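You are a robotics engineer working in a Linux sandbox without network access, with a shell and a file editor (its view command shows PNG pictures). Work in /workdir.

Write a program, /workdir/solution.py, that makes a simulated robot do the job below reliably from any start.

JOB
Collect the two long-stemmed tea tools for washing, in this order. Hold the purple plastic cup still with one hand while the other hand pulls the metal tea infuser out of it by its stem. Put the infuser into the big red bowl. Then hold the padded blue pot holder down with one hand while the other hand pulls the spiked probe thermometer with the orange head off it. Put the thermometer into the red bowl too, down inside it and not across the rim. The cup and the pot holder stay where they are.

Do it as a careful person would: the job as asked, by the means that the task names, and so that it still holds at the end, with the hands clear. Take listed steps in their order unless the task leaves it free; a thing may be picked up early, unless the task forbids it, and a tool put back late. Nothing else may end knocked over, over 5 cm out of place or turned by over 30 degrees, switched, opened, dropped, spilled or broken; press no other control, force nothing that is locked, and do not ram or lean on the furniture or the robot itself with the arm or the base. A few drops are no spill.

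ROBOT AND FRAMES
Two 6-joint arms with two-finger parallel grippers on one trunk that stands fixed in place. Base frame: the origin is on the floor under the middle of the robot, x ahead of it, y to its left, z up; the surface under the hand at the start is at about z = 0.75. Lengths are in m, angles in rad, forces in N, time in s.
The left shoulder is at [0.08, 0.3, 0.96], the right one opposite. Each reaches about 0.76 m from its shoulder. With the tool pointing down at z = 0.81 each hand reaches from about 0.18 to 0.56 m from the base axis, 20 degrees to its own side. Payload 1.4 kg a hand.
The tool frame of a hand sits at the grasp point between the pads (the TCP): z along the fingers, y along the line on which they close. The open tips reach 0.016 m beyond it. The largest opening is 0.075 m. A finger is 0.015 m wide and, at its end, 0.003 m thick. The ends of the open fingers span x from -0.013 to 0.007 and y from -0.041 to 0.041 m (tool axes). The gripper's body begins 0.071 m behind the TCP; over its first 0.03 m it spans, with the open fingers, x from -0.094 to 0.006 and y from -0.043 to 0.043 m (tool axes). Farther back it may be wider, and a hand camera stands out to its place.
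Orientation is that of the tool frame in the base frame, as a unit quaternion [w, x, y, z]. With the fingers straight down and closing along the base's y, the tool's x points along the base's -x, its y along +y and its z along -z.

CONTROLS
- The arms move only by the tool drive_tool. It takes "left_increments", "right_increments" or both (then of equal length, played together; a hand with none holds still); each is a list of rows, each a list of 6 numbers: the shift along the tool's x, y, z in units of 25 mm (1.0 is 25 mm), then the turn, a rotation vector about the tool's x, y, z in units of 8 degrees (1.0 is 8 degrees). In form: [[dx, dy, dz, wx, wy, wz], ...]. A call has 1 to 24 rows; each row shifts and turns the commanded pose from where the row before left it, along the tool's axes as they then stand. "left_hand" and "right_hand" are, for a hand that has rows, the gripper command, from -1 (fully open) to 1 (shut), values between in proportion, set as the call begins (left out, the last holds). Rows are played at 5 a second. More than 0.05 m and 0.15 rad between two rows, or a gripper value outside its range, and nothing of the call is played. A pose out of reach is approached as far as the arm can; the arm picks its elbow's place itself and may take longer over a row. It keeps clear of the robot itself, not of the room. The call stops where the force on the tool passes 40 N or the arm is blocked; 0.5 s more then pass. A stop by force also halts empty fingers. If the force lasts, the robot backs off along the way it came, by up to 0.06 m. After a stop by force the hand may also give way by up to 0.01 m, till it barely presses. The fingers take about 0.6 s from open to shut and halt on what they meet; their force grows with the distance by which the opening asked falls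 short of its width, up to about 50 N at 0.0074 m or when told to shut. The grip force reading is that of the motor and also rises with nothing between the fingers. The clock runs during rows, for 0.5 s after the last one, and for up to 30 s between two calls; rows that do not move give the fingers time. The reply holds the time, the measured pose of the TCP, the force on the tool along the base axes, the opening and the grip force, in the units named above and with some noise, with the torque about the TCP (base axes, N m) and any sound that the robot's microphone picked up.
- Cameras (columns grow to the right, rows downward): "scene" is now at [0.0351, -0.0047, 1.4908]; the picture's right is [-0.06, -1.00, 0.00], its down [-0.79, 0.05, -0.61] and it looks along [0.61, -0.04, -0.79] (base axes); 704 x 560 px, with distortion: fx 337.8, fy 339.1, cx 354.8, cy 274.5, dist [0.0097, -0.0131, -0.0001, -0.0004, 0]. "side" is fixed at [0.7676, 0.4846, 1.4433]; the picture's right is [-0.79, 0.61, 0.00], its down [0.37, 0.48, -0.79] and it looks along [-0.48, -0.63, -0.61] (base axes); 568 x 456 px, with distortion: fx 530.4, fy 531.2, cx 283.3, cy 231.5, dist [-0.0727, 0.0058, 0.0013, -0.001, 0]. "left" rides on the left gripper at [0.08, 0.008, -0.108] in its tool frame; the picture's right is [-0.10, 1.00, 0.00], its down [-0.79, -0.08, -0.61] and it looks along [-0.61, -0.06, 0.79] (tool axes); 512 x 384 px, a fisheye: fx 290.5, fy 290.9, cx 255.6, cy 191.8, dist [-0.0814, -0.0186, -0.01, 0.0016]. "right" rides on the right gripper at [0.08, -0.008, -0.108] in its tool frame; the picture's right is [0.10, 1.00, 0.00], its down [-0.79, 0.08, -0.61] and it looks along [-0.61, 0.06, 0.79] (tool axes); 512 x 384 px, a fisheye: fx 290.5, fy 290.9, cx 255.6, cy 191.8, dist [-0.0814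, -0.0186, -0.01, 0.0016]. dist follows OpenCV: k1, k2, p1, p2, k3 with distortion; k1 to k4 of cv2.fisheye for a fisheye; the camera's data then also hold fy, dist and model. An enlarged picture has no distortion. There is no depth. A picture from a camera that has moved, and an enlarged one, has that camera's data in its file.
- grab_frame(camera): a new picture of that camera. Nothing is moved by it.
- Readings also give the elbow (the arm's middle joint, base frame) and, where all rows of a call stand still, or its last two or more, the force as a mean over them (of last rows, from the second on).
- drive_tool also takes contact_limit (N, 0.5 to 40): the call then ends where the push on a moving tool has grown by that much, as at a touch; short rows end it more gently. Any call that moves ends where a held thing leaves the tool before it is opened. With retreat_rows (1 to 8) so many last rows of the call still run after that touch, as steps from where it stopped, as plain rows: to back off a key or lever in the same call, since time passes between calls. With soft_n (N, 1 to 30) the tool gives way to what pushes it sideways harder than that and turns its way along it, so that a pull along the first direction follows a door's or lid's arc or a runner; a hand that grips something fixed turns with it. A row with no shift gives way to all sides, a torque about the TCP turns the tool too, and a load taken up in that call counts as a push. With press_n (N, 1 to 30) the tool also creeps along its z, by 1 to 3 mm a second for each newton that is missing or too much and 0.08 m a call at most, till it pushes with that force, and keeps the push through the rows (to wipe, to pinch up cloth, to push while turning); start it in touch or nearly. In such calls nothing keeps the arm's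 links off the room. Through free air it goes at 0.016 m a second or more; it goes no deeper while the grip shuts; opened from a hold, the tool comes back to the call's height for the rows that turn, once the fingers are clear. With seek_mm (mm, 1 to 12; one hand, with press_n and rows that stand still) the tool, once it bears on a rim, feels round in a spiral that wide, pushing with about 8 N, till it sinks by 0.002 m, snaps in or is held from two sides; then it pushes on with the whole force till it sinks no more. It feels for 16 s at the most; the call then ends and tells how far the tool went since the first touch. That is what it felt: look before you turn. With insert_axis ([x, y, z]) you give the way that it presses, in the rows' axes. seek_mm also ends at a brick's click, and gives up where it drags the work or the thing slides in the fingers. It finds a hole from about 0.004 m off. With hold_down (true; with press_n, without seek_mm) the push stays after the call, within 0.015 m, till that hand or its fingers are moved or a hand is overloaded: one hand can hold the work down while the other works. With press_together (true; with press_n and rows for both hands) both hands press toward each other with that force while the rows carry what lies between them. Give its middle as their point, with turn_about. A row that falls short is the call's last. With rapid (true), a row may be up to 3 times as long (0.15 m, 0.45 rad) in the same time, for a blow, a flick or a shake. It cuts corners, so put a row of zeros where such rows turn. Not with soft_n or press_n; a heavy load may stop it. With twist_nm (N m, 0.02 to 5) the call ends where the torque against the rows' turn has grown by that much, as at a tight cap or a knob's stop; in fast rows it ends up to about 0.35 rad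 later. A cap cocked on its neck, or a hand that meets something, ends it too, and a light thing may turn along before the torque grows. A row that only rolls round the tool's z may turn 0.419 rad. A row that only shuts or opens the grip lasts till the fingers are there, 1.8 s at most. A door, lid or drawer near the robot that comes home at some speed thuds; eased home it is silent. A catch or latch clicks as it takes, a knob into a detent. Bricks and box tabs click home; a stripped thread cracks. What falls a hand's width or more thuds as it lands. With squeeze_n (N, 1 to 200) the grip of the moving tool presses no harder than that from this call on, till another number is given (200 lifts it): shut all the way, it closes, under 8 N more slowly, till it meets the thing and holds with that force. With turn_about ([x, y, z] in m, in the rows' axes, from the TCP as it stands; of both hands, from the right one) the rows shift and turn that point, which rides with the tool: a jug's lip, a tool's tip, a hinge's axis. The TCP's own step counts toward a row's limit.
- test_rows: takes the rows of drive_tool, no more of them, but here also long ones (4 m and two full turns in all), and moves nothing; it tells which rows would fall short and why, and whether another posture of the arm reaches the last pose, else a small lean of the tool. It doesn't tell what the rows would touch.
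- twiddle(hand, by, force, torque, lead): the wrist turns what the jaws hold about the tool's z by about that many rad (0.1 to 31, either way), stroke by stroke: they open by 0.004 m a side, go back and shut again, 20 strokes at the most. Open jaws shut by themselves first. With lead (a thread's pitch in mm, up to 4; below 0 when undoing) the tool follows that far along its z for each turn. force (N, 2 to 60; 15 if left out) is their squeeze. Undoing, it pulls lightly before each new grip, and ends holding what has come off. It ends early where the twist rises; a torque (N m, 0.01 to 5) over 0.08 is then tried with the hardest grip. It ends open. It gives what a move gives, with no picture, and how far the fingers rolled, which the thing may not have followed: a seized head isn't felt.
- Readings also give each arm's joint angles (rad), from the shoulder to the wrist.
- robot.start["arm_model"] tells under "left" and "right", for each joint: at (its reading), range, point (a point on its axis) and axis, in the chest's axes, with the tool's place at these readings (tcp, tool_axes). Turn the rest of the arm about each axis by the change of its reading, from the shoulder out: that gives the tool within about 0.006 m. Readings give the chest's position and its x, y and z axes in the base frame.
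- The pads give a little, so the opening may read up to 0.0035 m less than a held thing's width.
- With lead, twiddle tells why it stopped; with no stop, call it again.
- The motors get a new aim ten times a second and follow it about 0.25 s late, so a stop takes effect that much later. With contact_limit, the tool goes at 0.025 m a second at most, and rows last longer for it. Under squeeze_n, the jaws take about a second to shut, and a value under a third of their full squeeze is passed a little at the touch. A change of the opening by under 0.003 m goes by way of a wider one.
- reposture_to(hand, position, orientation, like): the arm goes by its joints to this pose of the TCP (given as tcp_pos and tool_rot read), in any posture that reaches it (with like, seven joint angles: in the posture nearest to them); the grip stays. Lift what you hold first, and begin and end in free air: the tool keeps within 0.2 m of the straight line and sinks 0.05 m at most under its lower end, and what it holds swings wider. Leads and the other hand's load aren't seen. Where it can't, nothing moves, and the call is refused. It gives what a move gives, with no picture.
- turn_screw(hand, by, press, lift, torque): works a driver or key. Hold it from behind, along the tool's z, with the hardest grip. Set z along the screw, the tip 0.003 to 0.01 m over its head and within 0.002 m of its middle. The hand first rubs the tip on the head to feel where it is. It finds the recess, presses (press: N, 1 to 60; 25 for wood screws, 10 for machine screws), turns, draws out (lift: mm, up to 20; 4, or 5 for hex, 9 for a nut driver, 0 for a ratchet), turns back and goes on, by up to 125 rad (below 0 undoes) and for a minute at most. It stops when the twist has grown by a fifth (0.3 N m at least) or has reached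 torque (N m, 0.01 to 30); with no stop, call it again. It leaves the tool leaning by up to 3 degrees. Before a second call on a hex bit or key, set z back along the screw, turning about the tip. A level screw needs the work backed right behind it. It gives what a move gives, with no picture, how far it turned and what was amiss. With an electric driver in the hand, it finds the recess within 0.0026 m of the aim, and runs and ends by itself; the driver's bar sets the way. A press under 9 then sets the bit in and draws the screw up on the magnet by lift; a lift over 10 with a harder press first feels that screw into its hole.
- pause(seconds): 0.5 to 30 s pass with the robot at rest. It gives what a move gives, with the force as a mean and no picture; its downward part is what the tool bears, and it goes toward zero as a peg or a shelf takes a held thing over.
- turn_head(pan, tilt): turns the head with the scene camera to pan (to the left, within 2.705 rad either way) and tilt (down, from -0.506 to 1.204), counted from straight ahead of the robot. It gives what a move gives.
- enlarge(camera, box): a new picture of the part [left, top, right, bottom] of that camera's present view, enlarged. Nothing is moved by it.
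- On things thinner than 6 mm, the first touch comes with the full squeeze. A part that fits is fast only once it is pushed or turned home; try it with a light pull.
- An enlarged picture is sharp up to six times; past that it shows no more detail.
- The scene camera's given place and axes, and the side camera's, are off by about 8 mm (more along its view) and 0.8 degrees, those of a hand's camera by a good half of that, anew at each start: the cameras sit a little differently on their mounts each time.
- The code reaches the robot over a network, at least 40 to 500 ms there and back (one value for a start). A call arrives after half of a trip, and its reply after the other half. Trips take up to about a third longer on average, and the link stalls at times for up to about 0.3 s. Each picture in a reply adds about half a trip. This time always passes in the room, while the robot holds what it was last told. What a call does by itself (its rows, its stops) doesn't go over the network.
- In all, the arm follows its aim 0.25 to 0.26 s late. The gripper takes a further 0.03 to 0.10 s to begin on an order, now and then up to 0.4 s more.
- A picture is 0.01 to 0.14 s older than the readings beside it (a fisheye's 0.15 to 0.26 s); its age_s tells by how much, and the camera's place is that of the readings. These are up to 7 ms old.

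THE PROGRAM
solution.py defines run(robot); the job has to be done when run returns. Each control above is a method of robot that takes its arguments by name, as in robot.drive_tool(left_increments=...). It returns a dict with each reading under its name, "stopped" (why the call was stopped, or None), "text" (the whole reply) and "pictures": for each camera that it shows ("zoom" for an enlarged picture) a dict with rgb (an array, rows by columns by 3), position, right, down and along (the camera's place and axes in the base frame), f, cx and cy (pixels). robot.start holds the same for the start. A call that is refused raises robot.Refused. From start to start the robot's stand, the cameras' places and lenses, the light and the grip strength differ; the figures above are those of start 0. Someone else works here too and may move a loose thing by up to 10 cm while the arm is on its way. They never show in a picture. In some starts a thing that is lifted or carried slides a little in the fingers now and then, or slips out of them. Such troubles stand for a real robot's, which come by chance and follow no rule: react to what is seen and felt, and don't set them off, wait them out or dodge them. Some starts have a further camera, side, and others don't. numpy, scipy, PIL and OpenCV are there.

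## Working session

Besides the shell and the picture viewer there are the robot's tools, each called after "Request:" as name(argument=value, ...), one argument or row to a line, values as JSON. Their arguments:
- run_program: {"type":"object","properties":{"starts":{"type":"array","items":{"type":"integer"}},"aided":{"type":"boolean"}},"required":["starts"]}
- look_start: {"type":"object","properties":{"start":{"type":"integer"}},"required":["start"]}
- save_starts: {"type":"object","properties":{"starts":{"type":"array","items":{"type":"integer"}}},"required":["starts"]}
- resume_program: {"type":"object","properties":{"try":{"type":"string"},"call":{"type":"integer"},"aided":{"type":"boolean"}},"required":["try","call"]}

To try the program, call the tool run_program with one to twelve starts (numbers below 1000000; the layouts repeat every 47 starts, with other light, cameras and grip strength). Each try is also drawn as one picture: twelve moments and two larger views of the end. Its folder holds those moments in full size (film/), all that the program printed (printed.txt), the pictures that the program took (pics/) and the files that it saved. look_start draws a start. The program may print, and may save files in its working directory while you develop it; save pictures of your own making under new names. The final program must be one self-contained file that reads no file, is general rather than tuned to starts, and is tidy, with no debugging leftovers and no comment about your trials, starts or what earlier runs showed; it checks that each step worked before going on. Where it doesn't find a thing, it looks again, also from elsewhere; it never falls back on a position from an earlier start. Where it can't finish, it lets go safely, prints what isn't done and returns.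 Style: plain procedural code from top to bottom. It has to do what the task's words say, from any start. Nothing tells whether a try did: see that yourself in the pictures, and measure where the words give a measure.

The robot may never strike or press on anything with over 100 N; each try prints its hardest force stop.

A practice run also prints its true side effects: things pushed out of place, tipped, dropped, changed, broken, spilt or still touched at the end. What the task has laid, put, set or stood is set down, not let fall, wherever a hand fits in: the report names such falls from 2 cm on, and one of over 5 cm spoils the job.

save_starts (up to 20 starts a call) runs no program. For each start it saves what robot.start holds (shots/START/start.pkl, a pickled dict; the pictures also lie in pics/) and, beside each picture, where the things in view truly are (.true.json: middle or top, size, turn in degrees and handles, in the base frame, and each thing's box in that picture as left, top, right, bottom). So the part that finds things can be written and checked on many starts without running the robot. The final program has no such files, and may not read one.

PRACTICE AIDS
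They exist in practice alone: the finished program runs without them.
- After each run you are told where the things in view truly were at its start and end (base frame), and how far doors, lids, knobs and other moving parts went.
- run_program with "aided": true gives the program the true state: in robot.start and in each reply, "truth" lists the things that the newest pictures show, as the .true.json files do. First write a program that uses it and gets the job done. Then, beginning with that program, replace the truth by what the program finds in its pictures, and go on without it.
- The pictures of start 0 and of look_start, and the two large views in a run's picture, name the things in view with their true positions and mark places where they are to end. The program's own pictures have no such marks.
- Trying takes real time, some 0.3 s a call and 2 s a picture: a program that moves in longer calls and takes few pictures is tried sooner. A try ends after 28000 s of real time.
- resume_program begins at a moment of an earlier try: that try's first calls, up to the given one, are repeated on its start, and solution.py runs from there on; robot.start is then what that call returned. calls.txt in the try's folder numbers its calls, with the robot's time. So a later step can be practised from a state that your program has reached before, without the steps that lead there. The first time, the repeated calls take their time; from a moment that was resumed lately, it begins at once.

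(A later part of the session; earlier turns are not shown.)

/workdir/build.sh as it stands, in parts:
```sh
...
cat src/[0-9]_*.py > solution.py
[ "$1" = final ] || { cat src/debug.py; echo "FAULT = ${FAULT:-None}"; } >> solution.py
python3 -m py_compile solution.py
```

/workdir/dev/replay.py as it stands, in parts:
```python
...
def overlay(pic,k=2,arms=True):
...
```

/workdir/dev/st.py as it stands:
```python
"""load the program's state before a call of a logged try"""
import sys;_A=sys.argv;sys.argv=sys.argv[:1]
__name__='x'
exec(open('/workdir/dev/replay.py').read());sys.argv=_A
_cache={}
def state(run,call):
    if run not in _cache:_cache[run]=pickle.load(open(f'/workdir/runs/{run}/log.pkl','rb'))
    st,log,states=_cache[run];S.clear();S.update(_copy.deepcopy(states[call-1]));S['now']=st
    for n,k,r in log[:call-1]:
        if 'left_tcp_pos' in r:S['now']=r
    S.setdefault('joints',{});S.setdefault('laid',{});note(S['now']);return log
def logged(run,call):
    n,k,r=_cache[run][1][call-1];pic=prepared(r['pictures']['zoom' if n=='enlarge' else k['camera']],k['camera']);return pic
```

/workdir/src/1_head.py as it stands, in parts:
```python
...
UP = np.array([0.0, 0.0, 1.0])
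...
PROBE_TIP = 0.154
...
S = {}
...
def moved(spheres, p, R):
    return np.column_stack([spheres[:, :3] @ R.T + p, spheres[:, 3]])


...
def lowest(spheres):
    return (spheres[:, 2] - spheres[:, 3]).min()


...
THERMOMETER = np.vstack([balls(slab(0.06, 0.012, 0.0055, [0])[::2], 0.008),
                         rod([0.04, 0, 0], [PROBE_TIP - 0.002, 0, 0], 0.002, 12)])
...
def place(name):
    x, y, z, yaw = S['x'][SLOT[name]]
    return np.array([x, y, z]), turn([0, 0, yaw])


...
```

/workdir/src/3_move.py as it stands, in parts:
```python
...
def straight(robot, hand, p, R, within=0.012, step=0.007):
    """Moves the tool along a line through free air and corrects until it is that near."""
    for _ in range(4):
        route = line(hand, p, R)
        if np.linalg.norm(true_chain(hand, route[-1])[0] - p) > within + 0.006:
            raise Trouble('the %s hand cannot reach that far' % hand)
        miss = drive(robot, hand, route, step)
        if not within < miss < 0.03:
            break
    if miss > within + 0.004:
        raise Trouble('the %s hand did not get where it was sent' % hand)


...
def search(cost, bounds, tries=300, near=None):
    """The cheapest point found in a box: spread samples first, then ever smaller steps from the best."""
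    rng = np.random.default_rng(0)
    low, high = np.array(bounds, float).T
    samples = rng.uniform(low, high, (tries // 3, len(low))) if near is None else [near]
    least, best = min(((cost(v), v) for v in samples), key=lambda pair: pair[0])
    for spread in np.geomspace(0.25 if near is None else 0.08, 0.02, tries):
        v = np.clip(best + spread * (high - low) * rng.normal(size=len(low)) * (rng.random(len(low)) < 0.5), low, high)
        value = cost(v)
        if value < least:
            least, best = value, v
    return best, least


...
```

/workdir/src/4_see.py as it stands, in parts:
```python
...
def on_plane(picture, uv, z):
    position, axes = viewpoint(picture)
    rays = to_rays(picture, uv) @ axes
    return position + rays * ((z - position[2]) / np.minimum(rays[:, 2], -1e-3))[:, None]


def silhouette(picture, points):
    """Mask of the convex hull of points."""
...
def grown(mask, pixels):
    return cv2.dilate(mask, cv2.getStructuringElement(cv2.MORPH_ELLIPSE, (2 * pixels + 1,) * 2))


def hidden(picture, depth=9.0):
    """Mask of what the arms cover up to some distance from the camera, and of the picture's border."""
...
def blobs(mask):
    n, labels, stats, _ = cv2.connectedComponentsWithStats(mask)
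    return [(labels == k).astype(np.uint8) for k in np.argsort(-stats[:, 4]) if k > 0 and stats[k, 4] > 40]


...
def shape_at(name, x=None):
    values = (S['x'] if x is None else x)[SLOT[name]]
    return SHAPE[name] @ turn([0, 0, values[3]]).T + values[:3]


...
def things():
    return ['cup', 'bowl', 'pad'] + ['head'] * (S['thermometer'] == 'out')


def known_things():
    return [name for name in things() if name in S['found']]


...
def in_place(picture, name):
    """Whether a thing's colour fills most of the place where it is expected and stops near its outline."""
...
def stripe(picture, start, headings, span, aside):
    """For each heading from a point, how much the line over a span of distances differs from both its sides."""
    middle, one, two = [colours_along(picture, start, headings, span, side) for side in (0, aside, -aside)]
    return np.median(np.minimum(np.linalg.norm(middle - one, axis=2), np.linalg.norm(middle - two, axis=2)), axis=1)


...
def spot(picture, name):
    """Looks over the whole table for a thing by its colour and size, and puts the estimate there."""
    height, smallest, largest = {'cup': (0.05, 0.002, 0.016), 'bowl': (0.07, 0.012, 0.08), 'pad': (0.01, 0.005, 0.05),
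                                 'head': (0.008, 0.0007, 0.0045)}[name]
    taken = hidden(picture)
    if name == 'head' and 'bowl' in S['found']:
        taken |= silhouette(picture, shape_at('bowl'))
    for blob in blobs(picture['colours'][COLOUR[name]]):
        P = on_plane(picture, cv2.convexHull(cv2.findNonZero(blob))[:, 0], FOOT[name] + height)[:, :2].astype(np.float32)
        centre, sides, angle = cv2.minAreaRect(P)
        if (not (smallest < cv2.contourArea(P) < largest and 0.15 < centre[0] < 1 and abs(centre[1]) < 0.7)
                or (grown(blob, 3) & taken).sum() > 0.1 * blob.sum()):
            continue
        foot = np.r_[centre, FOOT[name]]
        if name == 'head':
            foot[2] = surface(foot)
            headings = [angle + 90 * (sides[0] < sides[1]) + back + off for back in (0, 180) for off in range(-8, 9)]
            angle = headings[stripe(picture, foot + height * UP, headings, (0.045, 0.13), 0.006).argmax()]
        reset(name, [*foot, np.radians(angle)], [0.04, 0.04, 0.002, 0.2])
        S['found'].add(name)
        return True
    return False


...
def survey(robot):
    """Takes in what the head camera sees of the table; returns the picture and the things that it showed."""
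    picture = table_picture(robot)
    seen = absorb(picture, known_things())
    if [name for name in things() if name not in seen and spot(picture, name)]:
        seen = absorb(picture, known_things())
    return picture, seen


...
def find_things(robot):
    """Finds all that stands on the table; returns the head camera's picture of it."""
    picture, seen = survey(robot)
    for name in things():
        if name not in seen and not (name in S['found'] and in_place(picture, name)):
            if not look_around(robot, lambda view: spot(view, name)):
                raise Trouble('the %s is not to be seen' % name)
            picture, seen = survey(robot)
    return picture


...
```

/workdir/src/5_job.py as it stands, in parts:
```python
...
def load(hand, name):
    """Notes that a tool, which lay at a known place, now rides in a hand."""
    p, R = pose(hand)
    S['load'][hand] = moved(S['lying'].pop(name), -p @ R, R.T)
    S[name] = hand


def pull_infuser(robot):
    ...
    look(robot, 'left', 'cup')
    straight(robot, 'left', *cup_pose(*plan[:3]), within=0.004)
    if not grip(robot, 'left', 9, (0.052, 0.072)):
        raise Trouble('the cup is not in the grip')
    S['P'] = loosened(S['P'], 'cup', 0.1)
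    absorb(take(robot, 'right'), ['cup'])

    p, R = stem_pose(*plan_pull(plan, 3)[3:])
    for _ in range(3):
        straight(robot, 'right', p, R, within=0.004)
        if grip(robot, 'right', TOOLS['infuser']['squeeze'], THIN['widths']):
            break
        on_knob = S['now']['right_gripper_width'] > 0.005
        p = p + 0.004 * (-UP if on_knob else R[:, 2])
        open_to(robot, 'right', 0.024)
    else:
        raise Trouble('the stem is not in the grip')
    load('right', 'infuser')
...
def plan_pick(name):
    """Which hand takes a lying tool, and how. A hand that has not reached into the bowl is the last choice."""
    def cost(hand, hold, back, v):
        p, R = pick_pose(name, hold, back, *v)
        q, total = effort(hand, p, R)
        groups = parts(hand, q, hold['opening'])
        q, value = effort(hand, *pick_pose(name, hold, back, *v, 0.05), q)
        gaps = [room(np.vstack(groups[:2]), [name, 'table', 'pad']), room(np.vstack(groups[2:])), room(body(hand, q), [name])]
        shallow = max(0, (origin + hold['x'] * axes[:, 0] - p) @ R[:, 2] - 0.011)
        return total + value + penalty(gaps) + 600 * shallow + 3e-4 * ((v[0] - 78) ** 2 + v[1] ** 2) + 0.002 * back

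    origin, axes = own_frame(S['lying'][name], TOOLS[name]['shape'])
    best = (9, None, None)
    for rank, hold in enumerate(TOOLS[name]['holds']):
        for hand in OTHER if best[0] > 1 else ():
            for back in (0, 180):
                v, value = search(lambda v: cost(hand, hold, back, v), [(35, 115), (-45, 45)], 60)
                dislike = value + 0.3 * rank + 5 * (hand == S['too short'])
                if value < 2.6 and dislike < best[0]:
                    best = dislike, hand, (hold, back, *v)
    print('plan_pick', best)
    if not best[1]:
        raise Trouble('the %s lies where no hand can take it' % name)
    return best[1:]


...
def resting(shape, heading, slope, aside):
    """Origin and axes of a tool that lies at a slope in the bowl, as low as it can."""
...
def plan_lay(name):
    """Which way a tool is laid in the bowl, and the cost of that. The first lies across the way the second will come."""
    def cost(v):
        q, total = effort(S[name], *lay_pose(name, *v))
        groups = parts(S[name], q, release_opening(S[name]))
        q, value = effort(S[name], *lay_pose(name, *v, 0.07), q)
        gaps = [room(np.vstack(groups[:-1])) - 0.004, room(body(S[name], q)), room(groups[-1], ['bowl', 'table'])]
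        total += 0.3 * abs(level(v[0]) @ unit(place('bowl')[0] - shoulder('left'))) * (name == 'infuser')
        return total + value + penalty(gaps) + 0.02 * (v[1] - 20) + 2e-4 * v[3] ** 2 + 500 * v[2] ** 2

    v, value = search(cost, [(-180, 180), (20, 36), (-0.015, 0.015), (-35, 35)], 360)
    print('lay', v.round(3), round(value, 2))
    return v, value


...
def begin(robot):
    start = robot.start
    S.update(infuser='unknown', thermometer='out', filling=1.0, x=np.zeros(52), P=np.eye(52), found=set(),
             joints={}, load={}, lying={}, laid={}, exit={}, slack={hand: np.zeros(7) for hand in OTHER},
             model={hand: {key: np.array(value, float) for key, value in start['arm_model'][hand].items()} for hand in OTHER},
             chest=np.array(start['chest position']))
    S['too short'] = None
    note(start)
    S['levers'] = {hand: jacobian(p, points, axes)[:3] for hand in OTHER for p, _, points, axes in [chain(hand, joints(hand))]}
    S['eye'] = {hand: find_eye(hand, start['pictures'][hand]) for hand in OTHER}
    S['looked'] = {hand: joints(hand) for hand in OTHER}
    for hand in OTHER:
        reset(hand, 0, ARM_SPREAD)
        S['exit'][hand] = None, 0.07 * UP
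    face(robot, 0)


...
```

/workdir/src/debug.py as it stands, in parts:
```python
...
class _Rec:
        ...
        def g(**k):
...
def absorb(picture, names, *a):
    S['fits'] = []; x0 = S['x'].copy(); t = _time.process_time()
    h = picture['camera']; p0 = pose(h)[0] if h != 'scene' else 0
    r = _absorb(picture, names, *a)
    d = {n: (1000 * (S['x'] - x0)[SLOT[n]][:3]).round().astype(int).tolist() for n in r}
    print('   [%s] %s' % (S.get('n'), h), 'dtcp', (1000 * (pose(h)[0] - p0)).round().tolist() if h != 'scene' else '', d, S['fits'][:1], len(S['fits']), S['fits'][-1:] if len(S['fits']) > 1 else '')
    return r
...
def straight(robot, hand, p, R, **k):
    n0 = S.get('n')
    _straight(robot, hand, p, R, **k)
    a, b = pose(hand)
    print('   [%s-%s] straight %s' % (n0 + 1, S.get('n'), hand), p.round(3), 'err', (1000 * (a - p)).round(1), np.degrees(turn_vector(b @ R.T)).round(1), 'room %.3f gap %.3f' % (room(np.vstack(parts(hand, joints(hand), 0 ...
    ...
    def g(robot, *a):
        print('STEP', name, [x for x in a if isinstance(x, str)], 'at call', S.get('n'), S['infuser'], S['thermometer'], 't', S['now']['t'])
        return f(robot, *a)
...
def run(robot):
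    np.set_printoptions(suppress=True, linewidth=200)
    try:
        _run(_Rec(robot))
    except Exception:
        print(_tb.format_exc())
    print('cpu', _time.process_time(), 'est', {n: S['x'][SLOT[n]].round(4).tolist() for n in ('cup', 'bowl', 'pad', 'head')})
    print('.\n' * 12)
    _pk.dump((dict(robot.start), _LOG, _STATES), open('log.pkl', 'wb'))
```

View /workdir/dev/m.png

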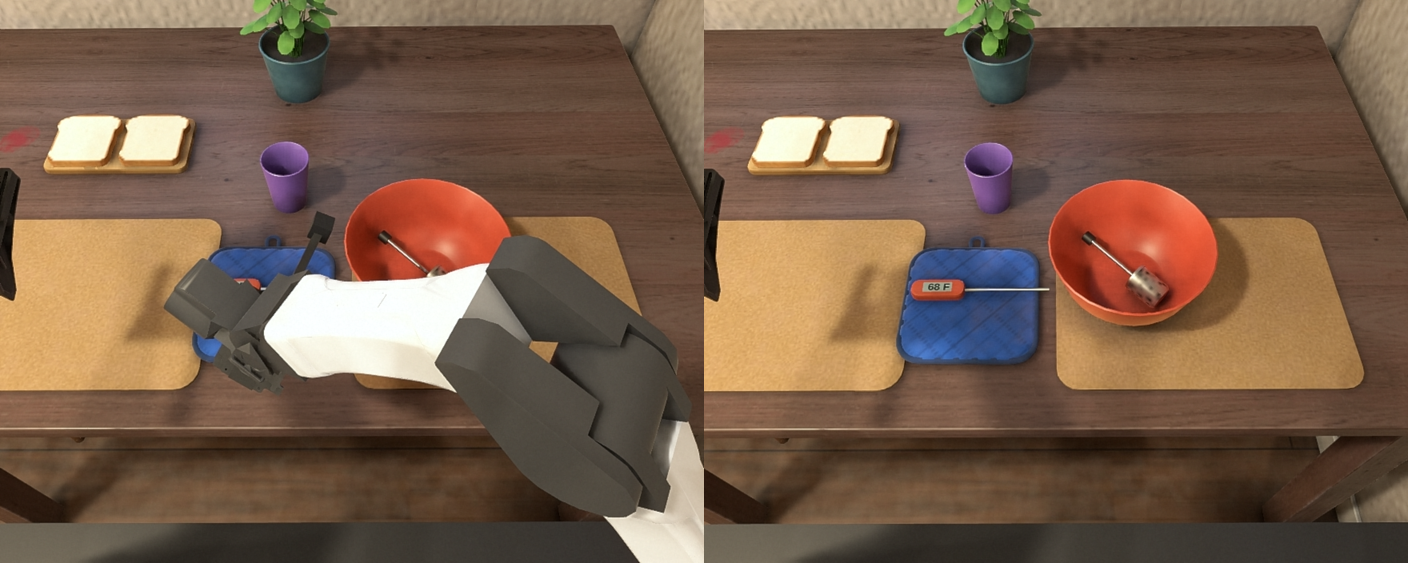

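```bash
cd /workdir && cat > dev/h1.py <<'E'
exec(open('/workdir/dev/st.py').read())
import os
rows=[]
for d in sorted(glob.glob('/workdir/runs/01[4-7]_*')):
    run=os.path.basename(d)
    st,log,states=pickle.load(open(d+'/log.pkl','rb'));_cache.clear();_cache[run]=(st,log,states)
    done=0
    for c,(n,k,r) in enumerate(log,1):
        if c+1 not in states or c<7 or n not in('enlarge','grab_frame'):continue
        if states[c].get('thermometer')!='out' or (n=='enlarge' and done>=1):continue
        done+=n=='enlarge'
        state(run,c+1);S.setdefault('laid',{});pic=logged(run,c);g=pic['log']
        taken=hidden(pic)|silhouette(pic,shape_at('bowl'))
        for blob in blobs(pic['colours']['red']):
            P=on_plane(pic,cv2.convexHull(cv2.findNonZero(blob))[:,0],0.77)[:,:2].astype(np.float32)
            centre,sides,angle=cv2.minAreaRect(P);A=cv2.contourArea(P)
            if not(0.0003<A<0.008 and 0.15<centre[0]<1 and abs(centre[1])<0.7) or (grown(blob,3)&taken).sum()>0.1*blob.sum():continue
            H=[angle+90*(sides[0]<sides[1])+back+off for back in(0,180) for off in range(-8,9)]
            sc=stripe(pic,np.r_[centre,0.77],H,(0.045,0.13),0.006).max()
            m=blob>0;true=np.linalg.norm(np.array(centre)-place('head')[0][:2])<0.03
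            rows.append((true,k['camera']=='scene',A*1e4,max(sides),min(sides),np.median((g[...,0]-g[...,1])[m]),np.median((g[...,2]-g[...,1])[m]),sc,run,c,np.round(centre,2)))
for t in(1,0):
  for s in(1,0):
    R=np.array([r[2:8] for r in rows if r[0]==t and r[1]==s],float)
    print('true',t,'scene',s,len(R));
    if len(R):print(np.percentile(R,[0,5,50,95,100],axis=0))
for r in sorted([r for r in rows if not r[0]],key=lambda r:-r[7])[:8]:print(r)
for r in sorted([r for r in rows if r[0]],key=lambda r:r[7])[:8]:print(r)
E
timeout 560 python3 dev/h1.py 2>&1 | sed 's/np.float[0-9]*//g' | cut -c1-200
```

```text
true 1 scene 1 25
[[ 6.919  0.067  0.013  0.738 -0.462  0.312]
 [ 9.858  0.07   0.015  0.739 -0.431  0.438]
 [19.351  0.073  0.029  0.785 -0.333  1.454]
 [21.231  0.074  0.031  0.878 -0.248  1.733]
 [21.292  0.074  0.031  0.908 -0.24   1.804]]
true 1 scene 0 150
[[ 5.288  0.025  0.014  0.762 -0.674  0.039]
 [ 6.18   0.029  0.023  0.787 -0.611  0.067]
 [20.515  0.079  0.028  0.846 -0.438  0.648]
 [24.623  0.085  0.038  0.919 -0.311  1.74 ]
 [38.503  0.132  0.045  0.964 -0.25   1.932]]
true 0 scene 1 2
[[ 3.177  0.029  0.015  0.67  -0.31   0.169]
 [ 3.773  0.031  0.016  0.676 -0.292  0.217]
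 [ 9.139  0.048  0.019  0.73  -0.135  0.645]
 [14.505  0.066  0.023  0.783  0.022  1.074]
 [15.102  0.068  0.024  0.789  0.039  1.121]]
true 0 scene 0 11
[[ 3.469  0.03   0.007  0.662 -0.988  0.02 ]
 [ 3.756  0.036  0.008  0.664 -0.944  0.053]
 [ 8.582  0.068  0.015  0.673 -0.205  0.238]
 [32.649  0.207  0.038  0.801  0.288  0.343]
 [45.039  0.279  0.05   0.806  0.291  0.35 ]]
(np.False_, True, 15.101587799666305, 0.06817550212144852, 0.023572031408548355, (0.78891325), (-0.30978394), (1.1211755), '014_start22', 59, array([0.42, 0.2 ]))
(np.False_, False, 13.536702647631849, 0.06808429956436157, 0.0252004973590374, (0.7872007), (-0.314106), (0.35029262), '016_start31', 120, array([0.4 , 0.22]))
(np.False_, False, 4.042316242100497, 0.06873806565999985, 0.006960045546293259, (0.66896963), (0.29105842), (0.33620793), '015_start25', 36, array([0.63, 0.03]))
(np.False_, False, 11.978774611440812, 0.0682583674788475, 0.02166721411049366, (0.7914157), (-0.29810846), (0.29633173), '016_start31', 88, array([0.4 , 0.23]))
(np.False_, False, 13.55651365844146, 0.06808502227067947, 0.025091689079999924, (0.7961478), (-0.31994605), (0.29295066), '016_start31', 104, array([0.4 , 0.22]))
(np.False_, False, 45.03940237709947, 0.13562965393066406, 0.050004031509160995, (0.80590415), (-0.20466852), (0.2653157), '017_start35', 18, array([0.41, 0.14]))
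(np.False_, False, 3.4694870731555305, 0.041925568133592606, 0.010608060285449028, (0.6719346), (0.26335335), (0.23773494), '016_start31', 11, array([0.62, 0.13]))
(np.False_, False, 7.628605330527449, 0.060915507376194, 0.014745346270501614, (0.6732054), (-0.98811173), (0.20532182), '015_start24', 27, array([0.73, 0.26]))
(np.True_, False, 6.016305455618376, 0.02959294058382511, 0.024197164922952652, (0.80122447), (-0.3844155), (0.03877588), '015_start30', 35, array([0.48, 0.19]))
(np.True_, False, 6.640707799989709, 0.02884705737233162, 0.028084654361009598, (0.8688164), (-0.44089866), (0.040645987), '017_start39', 11, array([0.43, 0.14]))
(np.True_, False, 8.352740792192392, 0.036980871111154556, 0.026968587189912796, (0.83062625), (-0.3732785), (0.05559296), '015_start23', 47, array([0.48, 0.14]))
(np.True_, False, 7.89230685180442, 0.031201599165797234, 0.031111672520637512, (0.8458202), (-0.42553842), (0.05919189), '017_start38', 11, array([0.48, 0.14]))
(np.True_, False, 8.269161812068937, 0.03443019092082977, 0.027749445289373398, (0.86363125), (-0.33200645), (0.060110934), '017_start40', 35, array([0.48, 0.14]))
(np.True_, False, 5.959317473769321, 0.029368070885539055, 0.026043251156806946, (0.8040457), (-0.36128092), (0.0627652), '015_start26', 47, array([0.48, 0.19]))
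(np.True_, False, 6.880652738976423, 0.028378719463944435, 0.028289828449487686, (0.8195027), (-0.3852098), (0.06384905), '015_start26', 8, array([0.49, 0.19]))
(np.True_, False, 7.661419903541855, 0.03391334414482117, 0.02745284140110016, (0.857744), (-0.43841195), (0.06605513), '015_start28', 35, array([0.48, 0.14]))
```

```bash
cd /workdir && sed -n 8,45p runs/017_start42/printed.txt | cut -c1-200; for s in 35 36 37 38 39 40 41 42; do grep -E "grip right|grip left" runs/017_start$s/printed.txt | tr '\n' ' '; echo; done
```

```text
   [11] right dtcp [-1.0, -1.0, -3.0] {'cup': [2, 0, 0], 'bowl': [2, 0, 0], 'head': [2, 0, 0]} [(9, {'cup': 0.4, 'bowl': 0.3, 'head': 0.4})] 1 
   [14] left dtcp [2.0, 2.0, -6.0] {'cup': [-2, 0, 1], 'bowl': [1, 2, -1]} [(16, {'cup': 0.3, 'bowl': 0.7})] 1 
plan_pull [-71.351  25.39    0.063  70.117   4.284] 0.79
   [16] left dtcp [-2.0, 1.0, 4.0] {'cup': [3, -1, -1], 'bowl': [0, -1, 1]} [(15, {'cup': 0.4, 'bowl': 0.6})] 1 
plan_pull [-71.269  25.837   0.063  68.67    4.45 ] 0.82
   [18] left dtcp [0.0, 0.0, -0.0] {'cup': [0, 0, 0], 'bowl': [0, -1, 0]} [(9, {'cup': 0.4, 'bowl': 0.5})] 1 
   [19-19] straight right [0.658 0.093 0.876] err [-0.7  1.2  0.8] [ 0.  -0.   0.3] room 0.021 gap 0.052
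   [20] right dtcp [-0.0, -6.0, -1.0] {'cup': [1, 2, 0]} [(10, {'cup': 0.7})] 1 
plan_pull [-71.269  25.837   0.063  67.864   4.863] 0.87
   [21-21] straight right [0.659 0.095 0.86 ] err [ 0.7 -0.1  0.5] [ 0.2 -0.4 -0. ] room 0.014 gap 0.051
   [23-23] straight left [0.649 0.141 0.814] err [-0.9 -1.1  0.2] [-0.4  0.1 -0.2] room 0.017 gap 0.034
   [24] left dtcp [2.0, 3.0, -1.0] {'cup': [0, -1, 0], 'bowl': [0, -1, 0]} [(16, {'cup': 0.4, 'bowl': 0.5})] 1 
   [25-25] straight left [0.658 0.114 0.814] err [1.3 0.  0.2] [-0.1 -0.  -0.4] room 0.017 gap 0.012
   [26] grip left 0.0642 True
   [27] right dtcp [-0.0, 0.0, -1.0] {'cup': [1, 1, 0]} [(2, {'cup': 0.3})] 1 
plan_pull [-71.269  25.837   0.063  66.897   4.934] 0.86
   [28-31] straight right [0.66  0.095 0.859] err [ 1.9 -1.   2.2] [ 0.2 -0.2  0.2] room 0.015 gap 0.007
   [32] grip right 0.0 False
   [34-34] straight right [0.662 0.099 0.859] err [-0.5 -0.1  2.7] [ 0.  -0.1 -0. ] room 0.016 gap 0.001
   [35] grip right 0.0137 False
   [37-38] straight right [0.662 0.099 0.855] err [-2.   1.8  0.8] [-0.   0.2  0.2] room 0.010 gap 0.000
   [39] grip right 0.0049 True
   [40-40] straight right [0.659 0.101 0.972] err [ -0.6  -0.7 -12.7] [-0.6  1.4  0.1] room 0.026 gap 0.010
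STEP lay_in_bowl ['infuser'] at call 43 right out t 91.3
lay [46.713 24.837 -0.001 -1.444] 0.15
   [45] right dtcp [2.0, 3.0, 2.0] {'bowl': [0, -1, 0], 'head': [0, 0, 0]} [(13, {'bowl': 0.4, 'head': 0.5})] 1 
   [46-46] straight right [ 0.522 -0.078  0.867] err [-0.4 -0.2 -0.2] [-0.  -0.1  0. ] room 0.030 gap 0.348
   [47] right dtcp [0.0, -0.0, -0.0] {'bowl': [0, 0, 0]} [(2, {'bowl': 0.2})] 1 
   [48-48] straight right [ 0.521 -0.079  0.85 ] err [0.8 1.7 1.7] [0.1 0.2 0.3] room 0.030 gap 0.352
   [49] contact move [ 1.  -1.3  0.2] [3.0, 2.9, -0.3]
   [50] contact move [-1.   0.1 -1.9] [-2.0, -1.6, 0.6]
   [51] contact move [ 0.7 -1.1 -0.3] [-4.1, -2.1, 0.8]
   [52] contact move [-0.5  0.  -1.3] [-0.7, 0.2, 1.4]
   [53] contact move [ 1.7 -0.5  1.1] [-2.9, -0.7, 0.7]
   [54] contact move [1.5 0.8 5.6] [-0.2, 1.1, 2.5]
   [55] contact move [ 0.1 -0.   0.2] [-2.0, -0.6, 2.1]
STEP find_tool ['infuser'] at call 58 unknown out t 123.2
   [59] scene dtcp  {'cup': [0, -2, 0], 'bowl': [0, 1, 0], 'pad': [0, 0, 0], 'head': [0, 0, 0]} [(25, {'cup': 0.4, 'bowl': 0.7, 'pad': 0.3, 'head': 0.3})] 1 
   [26] grip left 0.0654 True    [30] grip right 0.0047 True    [65] grip left 0.0273 True 
   [26] grip left 0.0644 True    [29] grip right 0.0047 True    [65] grip left 0.0273 True 
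   [26] grip left 0.0653 True    [29] grip right 0.0049 True    [64] grip left 0.0272 True 
   [29] grip left 0.0635 True    [32] grip right 0.005 True 
   [26] grip left 0.0655 True    [29] grip right 0.0049 True    [64] grip left 0.0274 True 
   [26] grip left 0.0634 True    [29] grip right 0.0048 True    [64] grip left 0.0275 True 
   [27] grip left 0.0651 True    [30] grip right 0.0049 True    [65] grip left 0.0273 True 
   [26] grip left 0.0642 True    [32] grip right 0.0 False    [35] grip right 0.0137 False    [39] grip right 0.0049 True    [74] grip left 0.0274 True 
```

```bash
cd /workdir && cat dev/ends.py; python3 dev/ends.py 017_start35 017_start36 017_start37 017_start39 017_start40 017_start41 017_start42
```

```text
"""last table picture of tries, cut round the bowl"""
import pickle,sys,numpy as np,cv2
from PIL import Image
ims=[]
for run in sys.argv[1:]:
    st,log=pickle.load(open(f'/workdir/runs/{run}/log.pkl','rb'))[:2]
    p=[r['pictures']['zoom'] for n,k,r in log if n=='enlarge'][-1];im=p['rgb'];g=np.log(im.astype(float)+6);m=((g[...,0]-g[...,1])>0.65).astype(np.uint8)
    n,l,s,c=cv2.connectedComponentsWithStats(m);k=1+s[1:,4].argmax();x,y,w,h=s[k,:4];r=int(max(w,h)*0.62);cx,cy=x+w//2,y+h//2
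    o=cv2.resize(cv2.copyMakeBorder(im,r,r,r,r,0)[cy:cy+2*r,cx:cx+2*r],(380,380),interpolation=cv2.INTER_CUBIC);o=(255*(o/255.)**0.7).astype(np.uint8)
    cv2.putText(o,run,(3,14),0,0.5,(255,255,0),1);ims.append(o)
ims+=[ims[0]*0]*(-len(ims)%4)
Image.fromarray(np.vstack([np.hstack(ims[i:i+4]) for i in range(0,len(ims),4)])).save('/workdir/dev/m.png')
```

View /workdir/dev/m.png

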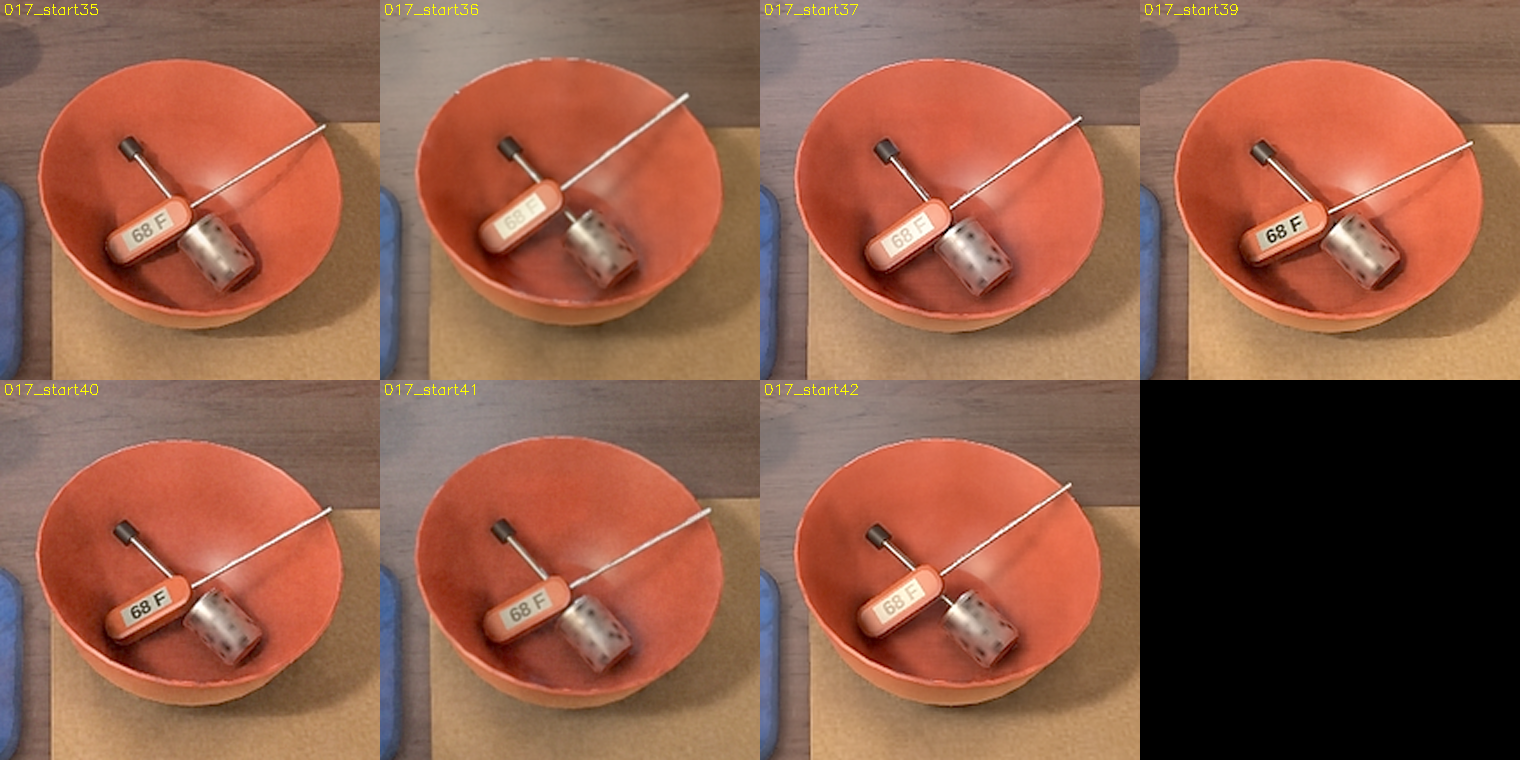

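```bash
cd /workdir && cat > dev/l1.py <<'E'
exec(open('/workdir/dev/st.py').read())
state('017_start42',80)
for s in (0,5,8,11,14,17,20,23,26,30):
    o,R=resting(THERMOMETER,-65,s,0);sp=moved(THERMOMETER,o,R);b=place('bowl')[0]
    tip=o+PROBE_TIP*R[:,0]
    print(s,'mid z %.3f'%(o+0.058*R[:,0])[2],'tip r %.3f below rim %.3f'%(np.linalg.norm((tip-b)[:2]),b[2]+0.101-tip[2]),'lowest %.3f'%lowest(sp))
ims=[]
for run,c in(('017_start42',27),('017_start42',24),('017_start36',27),('017_start36',24)):
    state(run,c+1);pic=logged(run,c);ims.append(overlay(pic,3,2)[250:900,400:1150])
Image.fromarray(np.vstack([np.hstack(ims[:2]),np.hstack(ims[2:])])).save('/workdir/dev/m.png')
E
python3 dev/l1.py
```

```text
0 mid z 0.824 tip r 0.096 below rim 0.031 lowest 0.816
5 mid z 0.823 tip r 0.098 below rim 0.024 lowest 0.807
8 mid z 0.821 tip r 0.100 below rim 0.020 lowest 0.801
11 mid z 0.821 tip r 0.100 below rim 0.016 lowest 0.796
14 mid z 0.821 tip r 0.101 below rim 0.011 lowest 0.792
17 mid z 0.821 tip r 0.102 below rim 0.006 lowest 0.787
20 mid z 0.821 tip r 0.103 below rim 0.001 lowest 0.783
23 mid z 0.820 tip r 0.104 below rim -0.003 lowest 0.777
26 mid z 0.820 tip r 0.103 below rim -0.007 lowest 0.773
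30 mid z 0.819 tip r 0.103 below rim -0.013 lowest 0.767
```

View /workdir/dev/m.png

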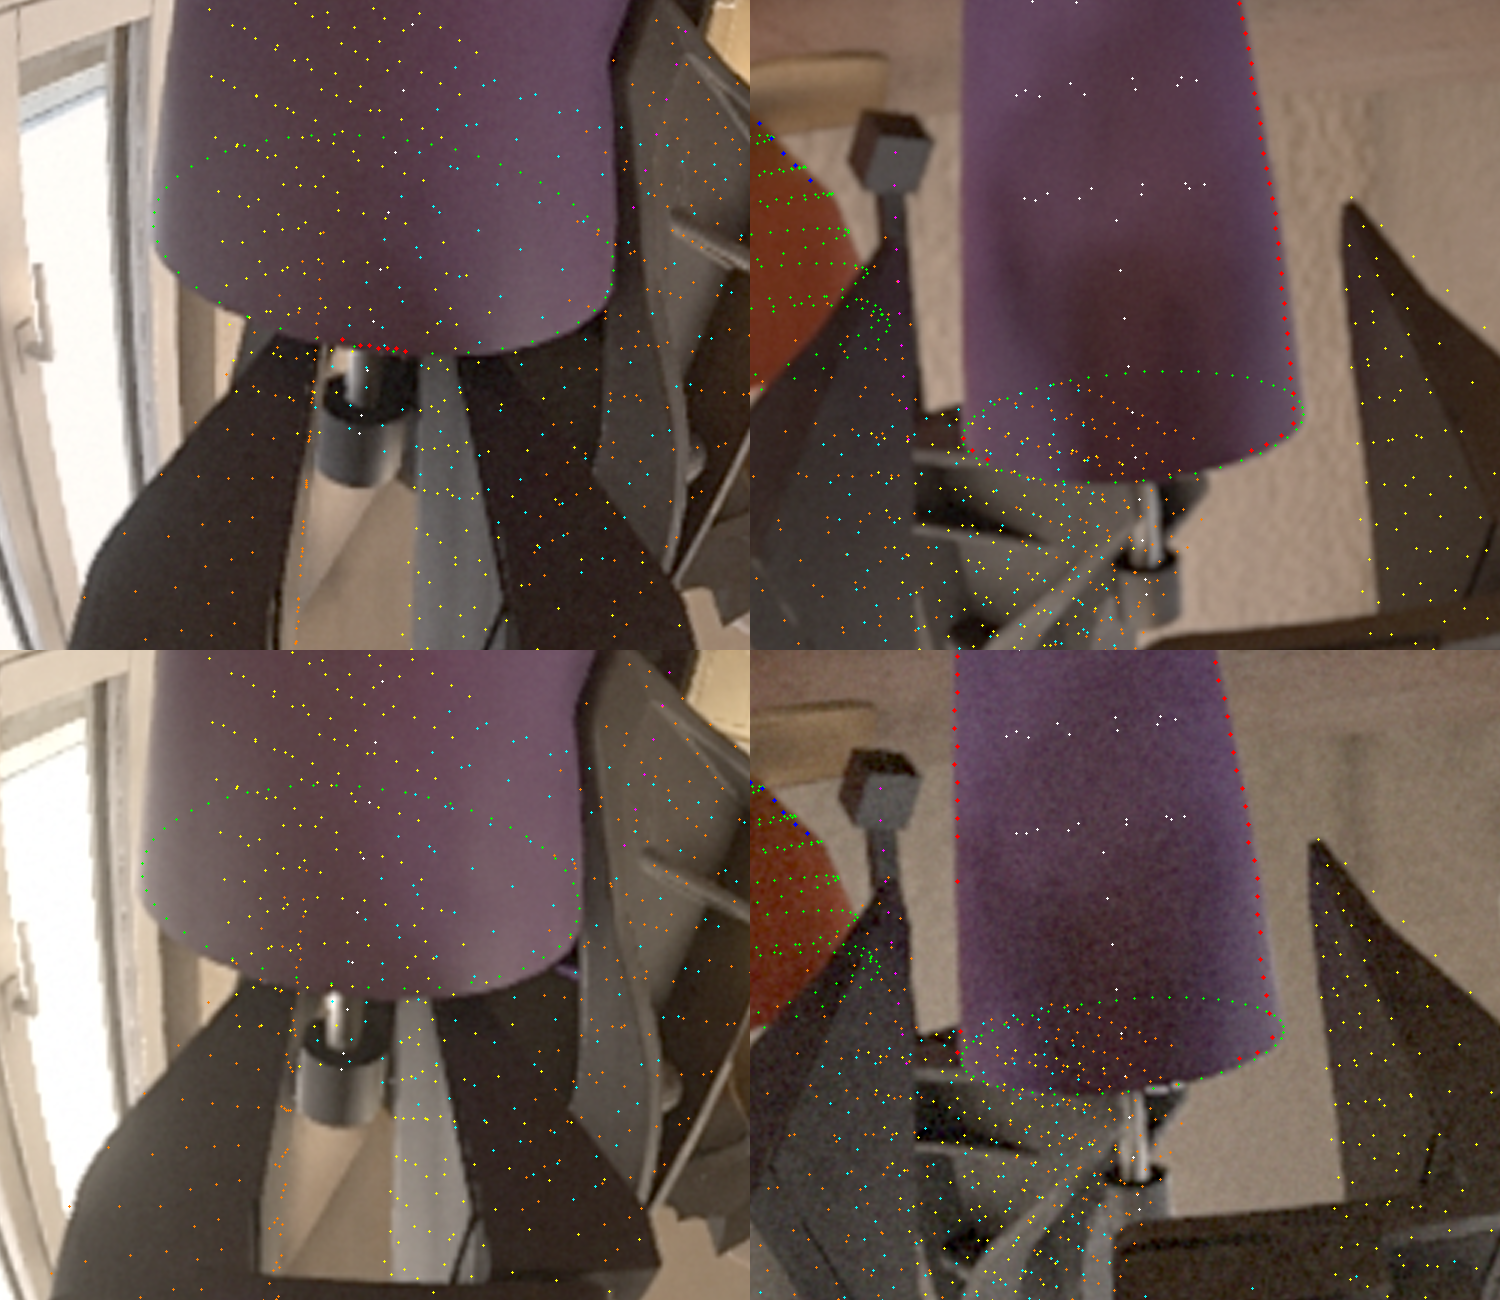

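```bash
cd /workdir && python3 - <<'E'
def sub(f,a,b,n=1):
    s=open(f).read();assert s.count(a)>=1,(f,a);assert n!=1 or s.count(a)==1,(f,a,s.count(a));open(f,'w').write(s.replace(a,b))
s='src/4_see.py'
sub(s,"""            angle = headings[stripe(picture, foot + height * UP, headings, (0.045, 0.13), 0.006).argmax()]
""","""            probe = stripe(picture, foot + height * UP, headings, (0.045, 0.13), 0.006)
            _, green, blue = np.median(picture['log'][blob > 0], axis=0)
            if probe.max() < 0.15 or blue > green - 0.13:
                continue
            angle = headings[probe.argmax()]
""")
sub(s,'''"""Looks over the whole table for a thing by its colour and size, and puts the estimate there."""''','''"""Looks over the table for a thing by colour and size, and puts the estimate there. The head is orange, with a probe."""''')
sub(s,"""    if [name for name in things() if name not in seen and spot(picture, name)]:
        seen = absorb(picture, known_things())
    return picture, seen
""","""    seen += [name for name in known_things() if name not in seen and in_place(picture, name)]
    if [name for name in things() if name not in seen and spot(picture, name)]:
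        seen += absorb(picture, known_things())
    return picture, seen
""")
sub(s,"""        if name not in seen and not (name in S['found'] and in_place(picture, name)):
""","""        if name not in seen:
""")
sub('src/3_move.py',"    rng = np.random.default_rng(0)\n    low, high = np.array(bounds, float).T\n","    rng, (low, high) = S['random'], np.array(bounds, float).T\n")
j='src/5_job.py'
sub(j,"chest=np.array(start['chest position']))\n    S['too short'] = None\n","chest=np.array(start['chest position']), too_short=None, random=np.random.default_rng(0))\n")
sub(j,"S['too short']","S['too_short']",0)
sub(j,"0.02 * (v[1] - 20)","0.02 * (v[1] - 14)")
sub(j,"(20, 36)","(14, 36)")
sub(j,"    for _ in range(3):\n        straight(robot, 'right', p, R, within=0.004)","    for _ in range(4):\n        straight(robot, 'right', p, R, within=0.004)")
sub('dev/st.py',"S.setdefault('joints',{});","S.setdefault('joints',{});S.setdefault('random',np.random.default_rng(0));S.setdefault('too_short',None);")
sub('src/debug.py',"    print('.\\n' * 12)\n","    print('.' * 1400)\n")
E
sed -i "s/print('.' \* 1400)/print(' ' * 1450)/" src/debug.py; FAULT="(3,3)" ./build.sh
```

```text
(no output)
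```

Request:
run_program(
  starts=[38,7,8],
  aided=true,
)

```text
start 38: the program ran to its end; ended at 583 s after 261 calls; force stops 0; side effects: tea infuser on the floor; picture: runs/018_start38/film.png
truly, at the start (base frame, m): purple plastic cup middle [0.66, 0.1, 0.798], turned -90.0 degrees; tea infuser middle [0.66, 0.1, 0.824], turned -90.0 degrees; popcorn bowl top [0.5, -0.1, 0.76], turned -90.0 degrees; pot holder middle [0.48, 0.119, 0.758], turned -90.0 degrees; probe thermometer middle [0.48, 0.106, 0.77], turned -90.0 degrees; popcorn bowl middle [0.5, -0.1, 0.805], turned -90.0 degrees; cork placemat middle [0.48, -0.2, 0.752], turned -90.0 degrees; cork placemat middle [0.48, 0.4, 0.752], turned -90.0 degrees; slice of bread middle [0.779, 0.336, 0.771]; bread board middle [0.78, 0.395, 0.757], turned -90.0 degrees; slice of bread middle [0.779, 0.454, 0.771]
truly, at the end (base frame, m): purple plastic cup middle [0.66, 0.1, 0.798], turned -90.0 degrees; tea infuser middle [0.222, -0.133, 0.02], turned -33.0 degrees; popcorn bowl top [0.504, -0.101, 0.76], turned -90.0 degrees; pot holder middle [0.501, 0.1, 0.756], turned -98.0 degrees; probe thermometer middle [0.456, 0.142, 0.768], turned -90.0 degrees; popcorn bowl middle [0.504, -0.101, 0.805], turned -90.0 degrees; cork placemat middle [0.481, 0.401, 0.752], turned -90.0 degrees; cork placemat middle [0.484, -0.2, 0.752], turned -90.0 degrees
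9909), 'left', ({'opening': 0.032, 'widths': (0.0012, 0.009), 'x': 0.085}, 0, np.float64(53.13010129285301), np.float64(-4.746247302714045)))
   [249] left dtcp [1.0, -1.0, -1.0] {'cup': [0, 0, 0], 'bowl': [0, 0, 0]} [(8, {'cup': 0.3, 'bowl': 0.4})] 1 
   [251] left dtcp [-1.0, 1.0, 1.0] {'cup': [0, 0, 0], 'bowl': [0, -1, 0]} [(7, {'cup': 0.4, 'bowl': 0.3})] 1 
   [252] TRUTH MOVED pot holder [0.505, 0.1, 0.756] [0.508, 0.097, 0.756]
Trouble: the left hand did not get where it was sent
STEP clear_hands [] at call 255 out out t 569.8
   [257] TRUTH MOVED pot holder [0.509, 0.095, 0.756] [0.501, 0.1, 0.756]
   [258] scene dtcp  {'cup': [0, -1, 0], 'bowl': [0, 0, 0], 'pad': [-1, 0, 0], 'head': [0, 0, -1]} [(38, {'cup': 0.4, 'bowl': 0.4, 'pad': 0.7, 'head': 0.6})] 1 
Not done: the infuser is not in the bowl.
Not done: the thermometer is not in the bowl.
cpu 98.338826613 est {'cup': [0.665, 0.1011, 0.753, 0.0433], 'bowl': [0.5088, -0.0996, 0.7547, 0.7022], 'pad': [0.4978, 0.1022, 0.751, -0.0511], 'head': [0.4632, 0.2014, 0.7526, 4.7717]}

start 7: the program ran to its end; ended at 489 s after 238 calls; force stops 0; side effects: none; picture: runs/018_start7/film.png
truly, at the start (base frame, m): purple plastic cup middle [0.61, 0.15, 0.798], turned -90.0 degrees; tea infuser middle [0.61, 0.15, 0.824], turned -90.0 degrees; popcorn bowl top [0.45, -0.05, 0.76], turned -90.0 degrees; pot holder middle [0.43, 0.169, 0.758], turned -90.0 degrees; probe thermometer middle [0.43, 0.156, 0.77], turned -90.0 degrees; popcorn bowl middle [0.45, -0.05, 0.805], turned -90.0 degrees; cork placemat middle [0.43, -0.15, 0.752], turned -90.0 degrees; cork placemat middle [0.43, 0.45, 0.752], turned -90.0 degrees; slice of bread middle [0.729, 0.386, 0.771]; bread board middle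 [0.73, 0.445, 0.757], turned -90.0 degrees; slice of bread middle [0.729, 0.504, 0.771]
truly, at the end (base frame, m): purple plastic cup middle [0.61, 0.149, 0.798], turned -90.0 degrees; tea infuser middle [0.586, -0.138, 0.771], turned -15.0 degrees; popcorn bowl top [0.454, -0.064, 0.76], turned -91.0 degrees; pot holder middle [0.43, 0.14, 0.756], turned -107.0 degrees; probe thermometer middle [0.426, 0.127, 0.769], turned -107.0 degrees; popcorn bowl middle [0.454, -0.064, 0.805], turned -91.0 degrees; cork placemat middle [0.429, 0.453, 0.752], turned -90.0 degrees; cork placemat middle [0.432, -0.163, 0.752], turned -91.0 degrees
[0.741, 0.8]}
STEP pick_up ['infuser'] at call 223 out out t 458.2
plan_pick (np.float64(0.6223978281467963), 'left', ({'opening': 0.032, 'widths': (0.0012, 0.009), 'x': 0.085}, 180, np.float64(82.27417924791847), np.float64(-24.809299926439994)))
   [226] left dtcp [-1.0, 1.0, 1.0] {'cup': [0, 0, 0], 'bowl': [0, 0, 0], 'head': [0, -1, 0]} [(19, {'cup': 0.3, 'bowl': 0.4, 'head': 0.7})] 1 
   [228] left dtcp [-0.0, 0.0, -1.0] {'bowl': [0, 0, 0], 'head': [0, 0, 0]} [(12, {'bowl': 0.4, 'head': 0.6})] 1 
   [229] TRUTH MOVED pot holder [0.428, 0.144, 0.756] [0.431, 0.14, 0.756]
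Trouble: the left hand did not get where it was sent
STEP clear_hands [] at call 232 out out t 476.6
   [235] scene dtcp  {'bowl': [1, -2, 0], 'pad': [0, -1, 0]} [(29, {'bowl': 0.8, 'pad': 0.8})] 1 
Not done: the infuser is not in the bowl.
Not done: the thermometer is not in the bowl.
cpu 78.009673873 est {'cup': [0.6094, 0.1509, 0.7529, 0.0151], 'bowl': [0.454, -0.0618, 0.7547, 0.7], 'pad': [0.4195, 0.1513, 0.747, 1.405], 'head': [0.4436, 0.1891, 0.7571, 4.45]}

start 8: the program ran to its end; ended at 625 s after 279 calls; force stops 0; side effects: none; picture: runs/018_start8/film.png
truly, at the start (base frame, m): purple plastic cup middle [0.66, 0.1, 0.798], turned -90.0 degrees; tea infuser middle [0.66, 0.1, 0.824], turned -90.0 degrees; popcorn bowl top [0.5, -0.1, 0.76], turned -90.0 degrees; pot holder middle [0.48, 0.119, 0.758], turned -90.0 degrees; probe thermometer middle [0.48, 0.106, 0.77], turned -90.0 degrees; popcorn bowl middle [0.5, -0.1, 0.805], turned -90.0 degrees; cork placemat middle [0.48, -0.2, 0.752], turned -90.0 degrees; cork placemat middle [0.48, 0.4, 0.752], turned -90.0 degrees; slice of bread middle [0.779, 0.336, 0.771]; bread board middle [0.78, 0.395, 0.757], turned -90.0 degrees; slice of bread middle [0.779, 0.454, 0.771]
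truly, at the end (base frame, m): purple plastic cup middle [0.662, 0.1, 0.798], turned -91.0 degrees; tea infuser middle [0.515, -0.096, 0.789], turned -55.0 degrees; popcorn bowl top [0.507, -0.102, 0.76], turned -90.0 degrees; pot holder middle [0.481, 0.125, 0.756], turned -92.0 degrees; probe thermometer middle [0.513, -0.125, 0.815], turned -81.0 degrees; popcorn bowl middle [0.507, -0.102, 0.805], turned -90.0 degrees; cork placemat middle [0.486, 0.416, 0.752], turned -90.0 degrees; cork placemat middle [0.49, -0.202, 0.752], turned -89.0 degrees
3] room 0.030 gap 0.225
   [266] contact move [ 0.3  2.2 -1.8] [-0.3, -1.3, 1.4]
   [267] contact move [-1.6  0.7 -1.9] [-0.6, 1.3, 0.8]
   [268] contact move [0.6 1.9 0.4] [-0.1, -0.3, 1.1]
   [269] contact move [ 0.  -0.3  1.8] [0.7, -0.1, 1.4]
   [270] contact move [ 3.1 -1.7  3.5] [2.9, -2.8, 2.4]
   [271] contact move [ 2.8 -3.4  9. ] [-2.7, 4.0, 2.4]
   [272] contact move [ 0.5 -0.1  0.5] [2.5, -1.3, 1.3]
STEP find_tool ['thermometer'] at call 275 bowl unknown t 621.3
   [276] scene dtcp  {'cup': [0, 0, 0], 'bowl': [0, -1, 0], 'pad': [0, 0, 0]} [(19, {'cup': 0.5, 'bowl': 0.6, 'pad': 0.2})] 1 
filling 27.2 46.6
STEP clear_hands [] at call 276 bowl bowl t 621.3
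   [277] scene dtcp  {'cup': [0, 0, 0], 'bowl': [0, 0, 0], 'pad': [0, 0, 0]} [(19, {'cup': 0.5, 'bowl': 0.6, 'pad': 0.2})] 1 
The infuser is in the bowl.
The thermometer is in the bowl.
cpu 98.258002416 est {'cup': [0.6624, 0.1015, 0.7522, 0.3385], 'bowl': [0.5093, -0.1002, 0.7538, 0.5688], 'pad': [0.473, 0.1267, 0.7477, -0.0391], 'head': [0.4525, 0.2796, 0.7508, 1.3659]}
```

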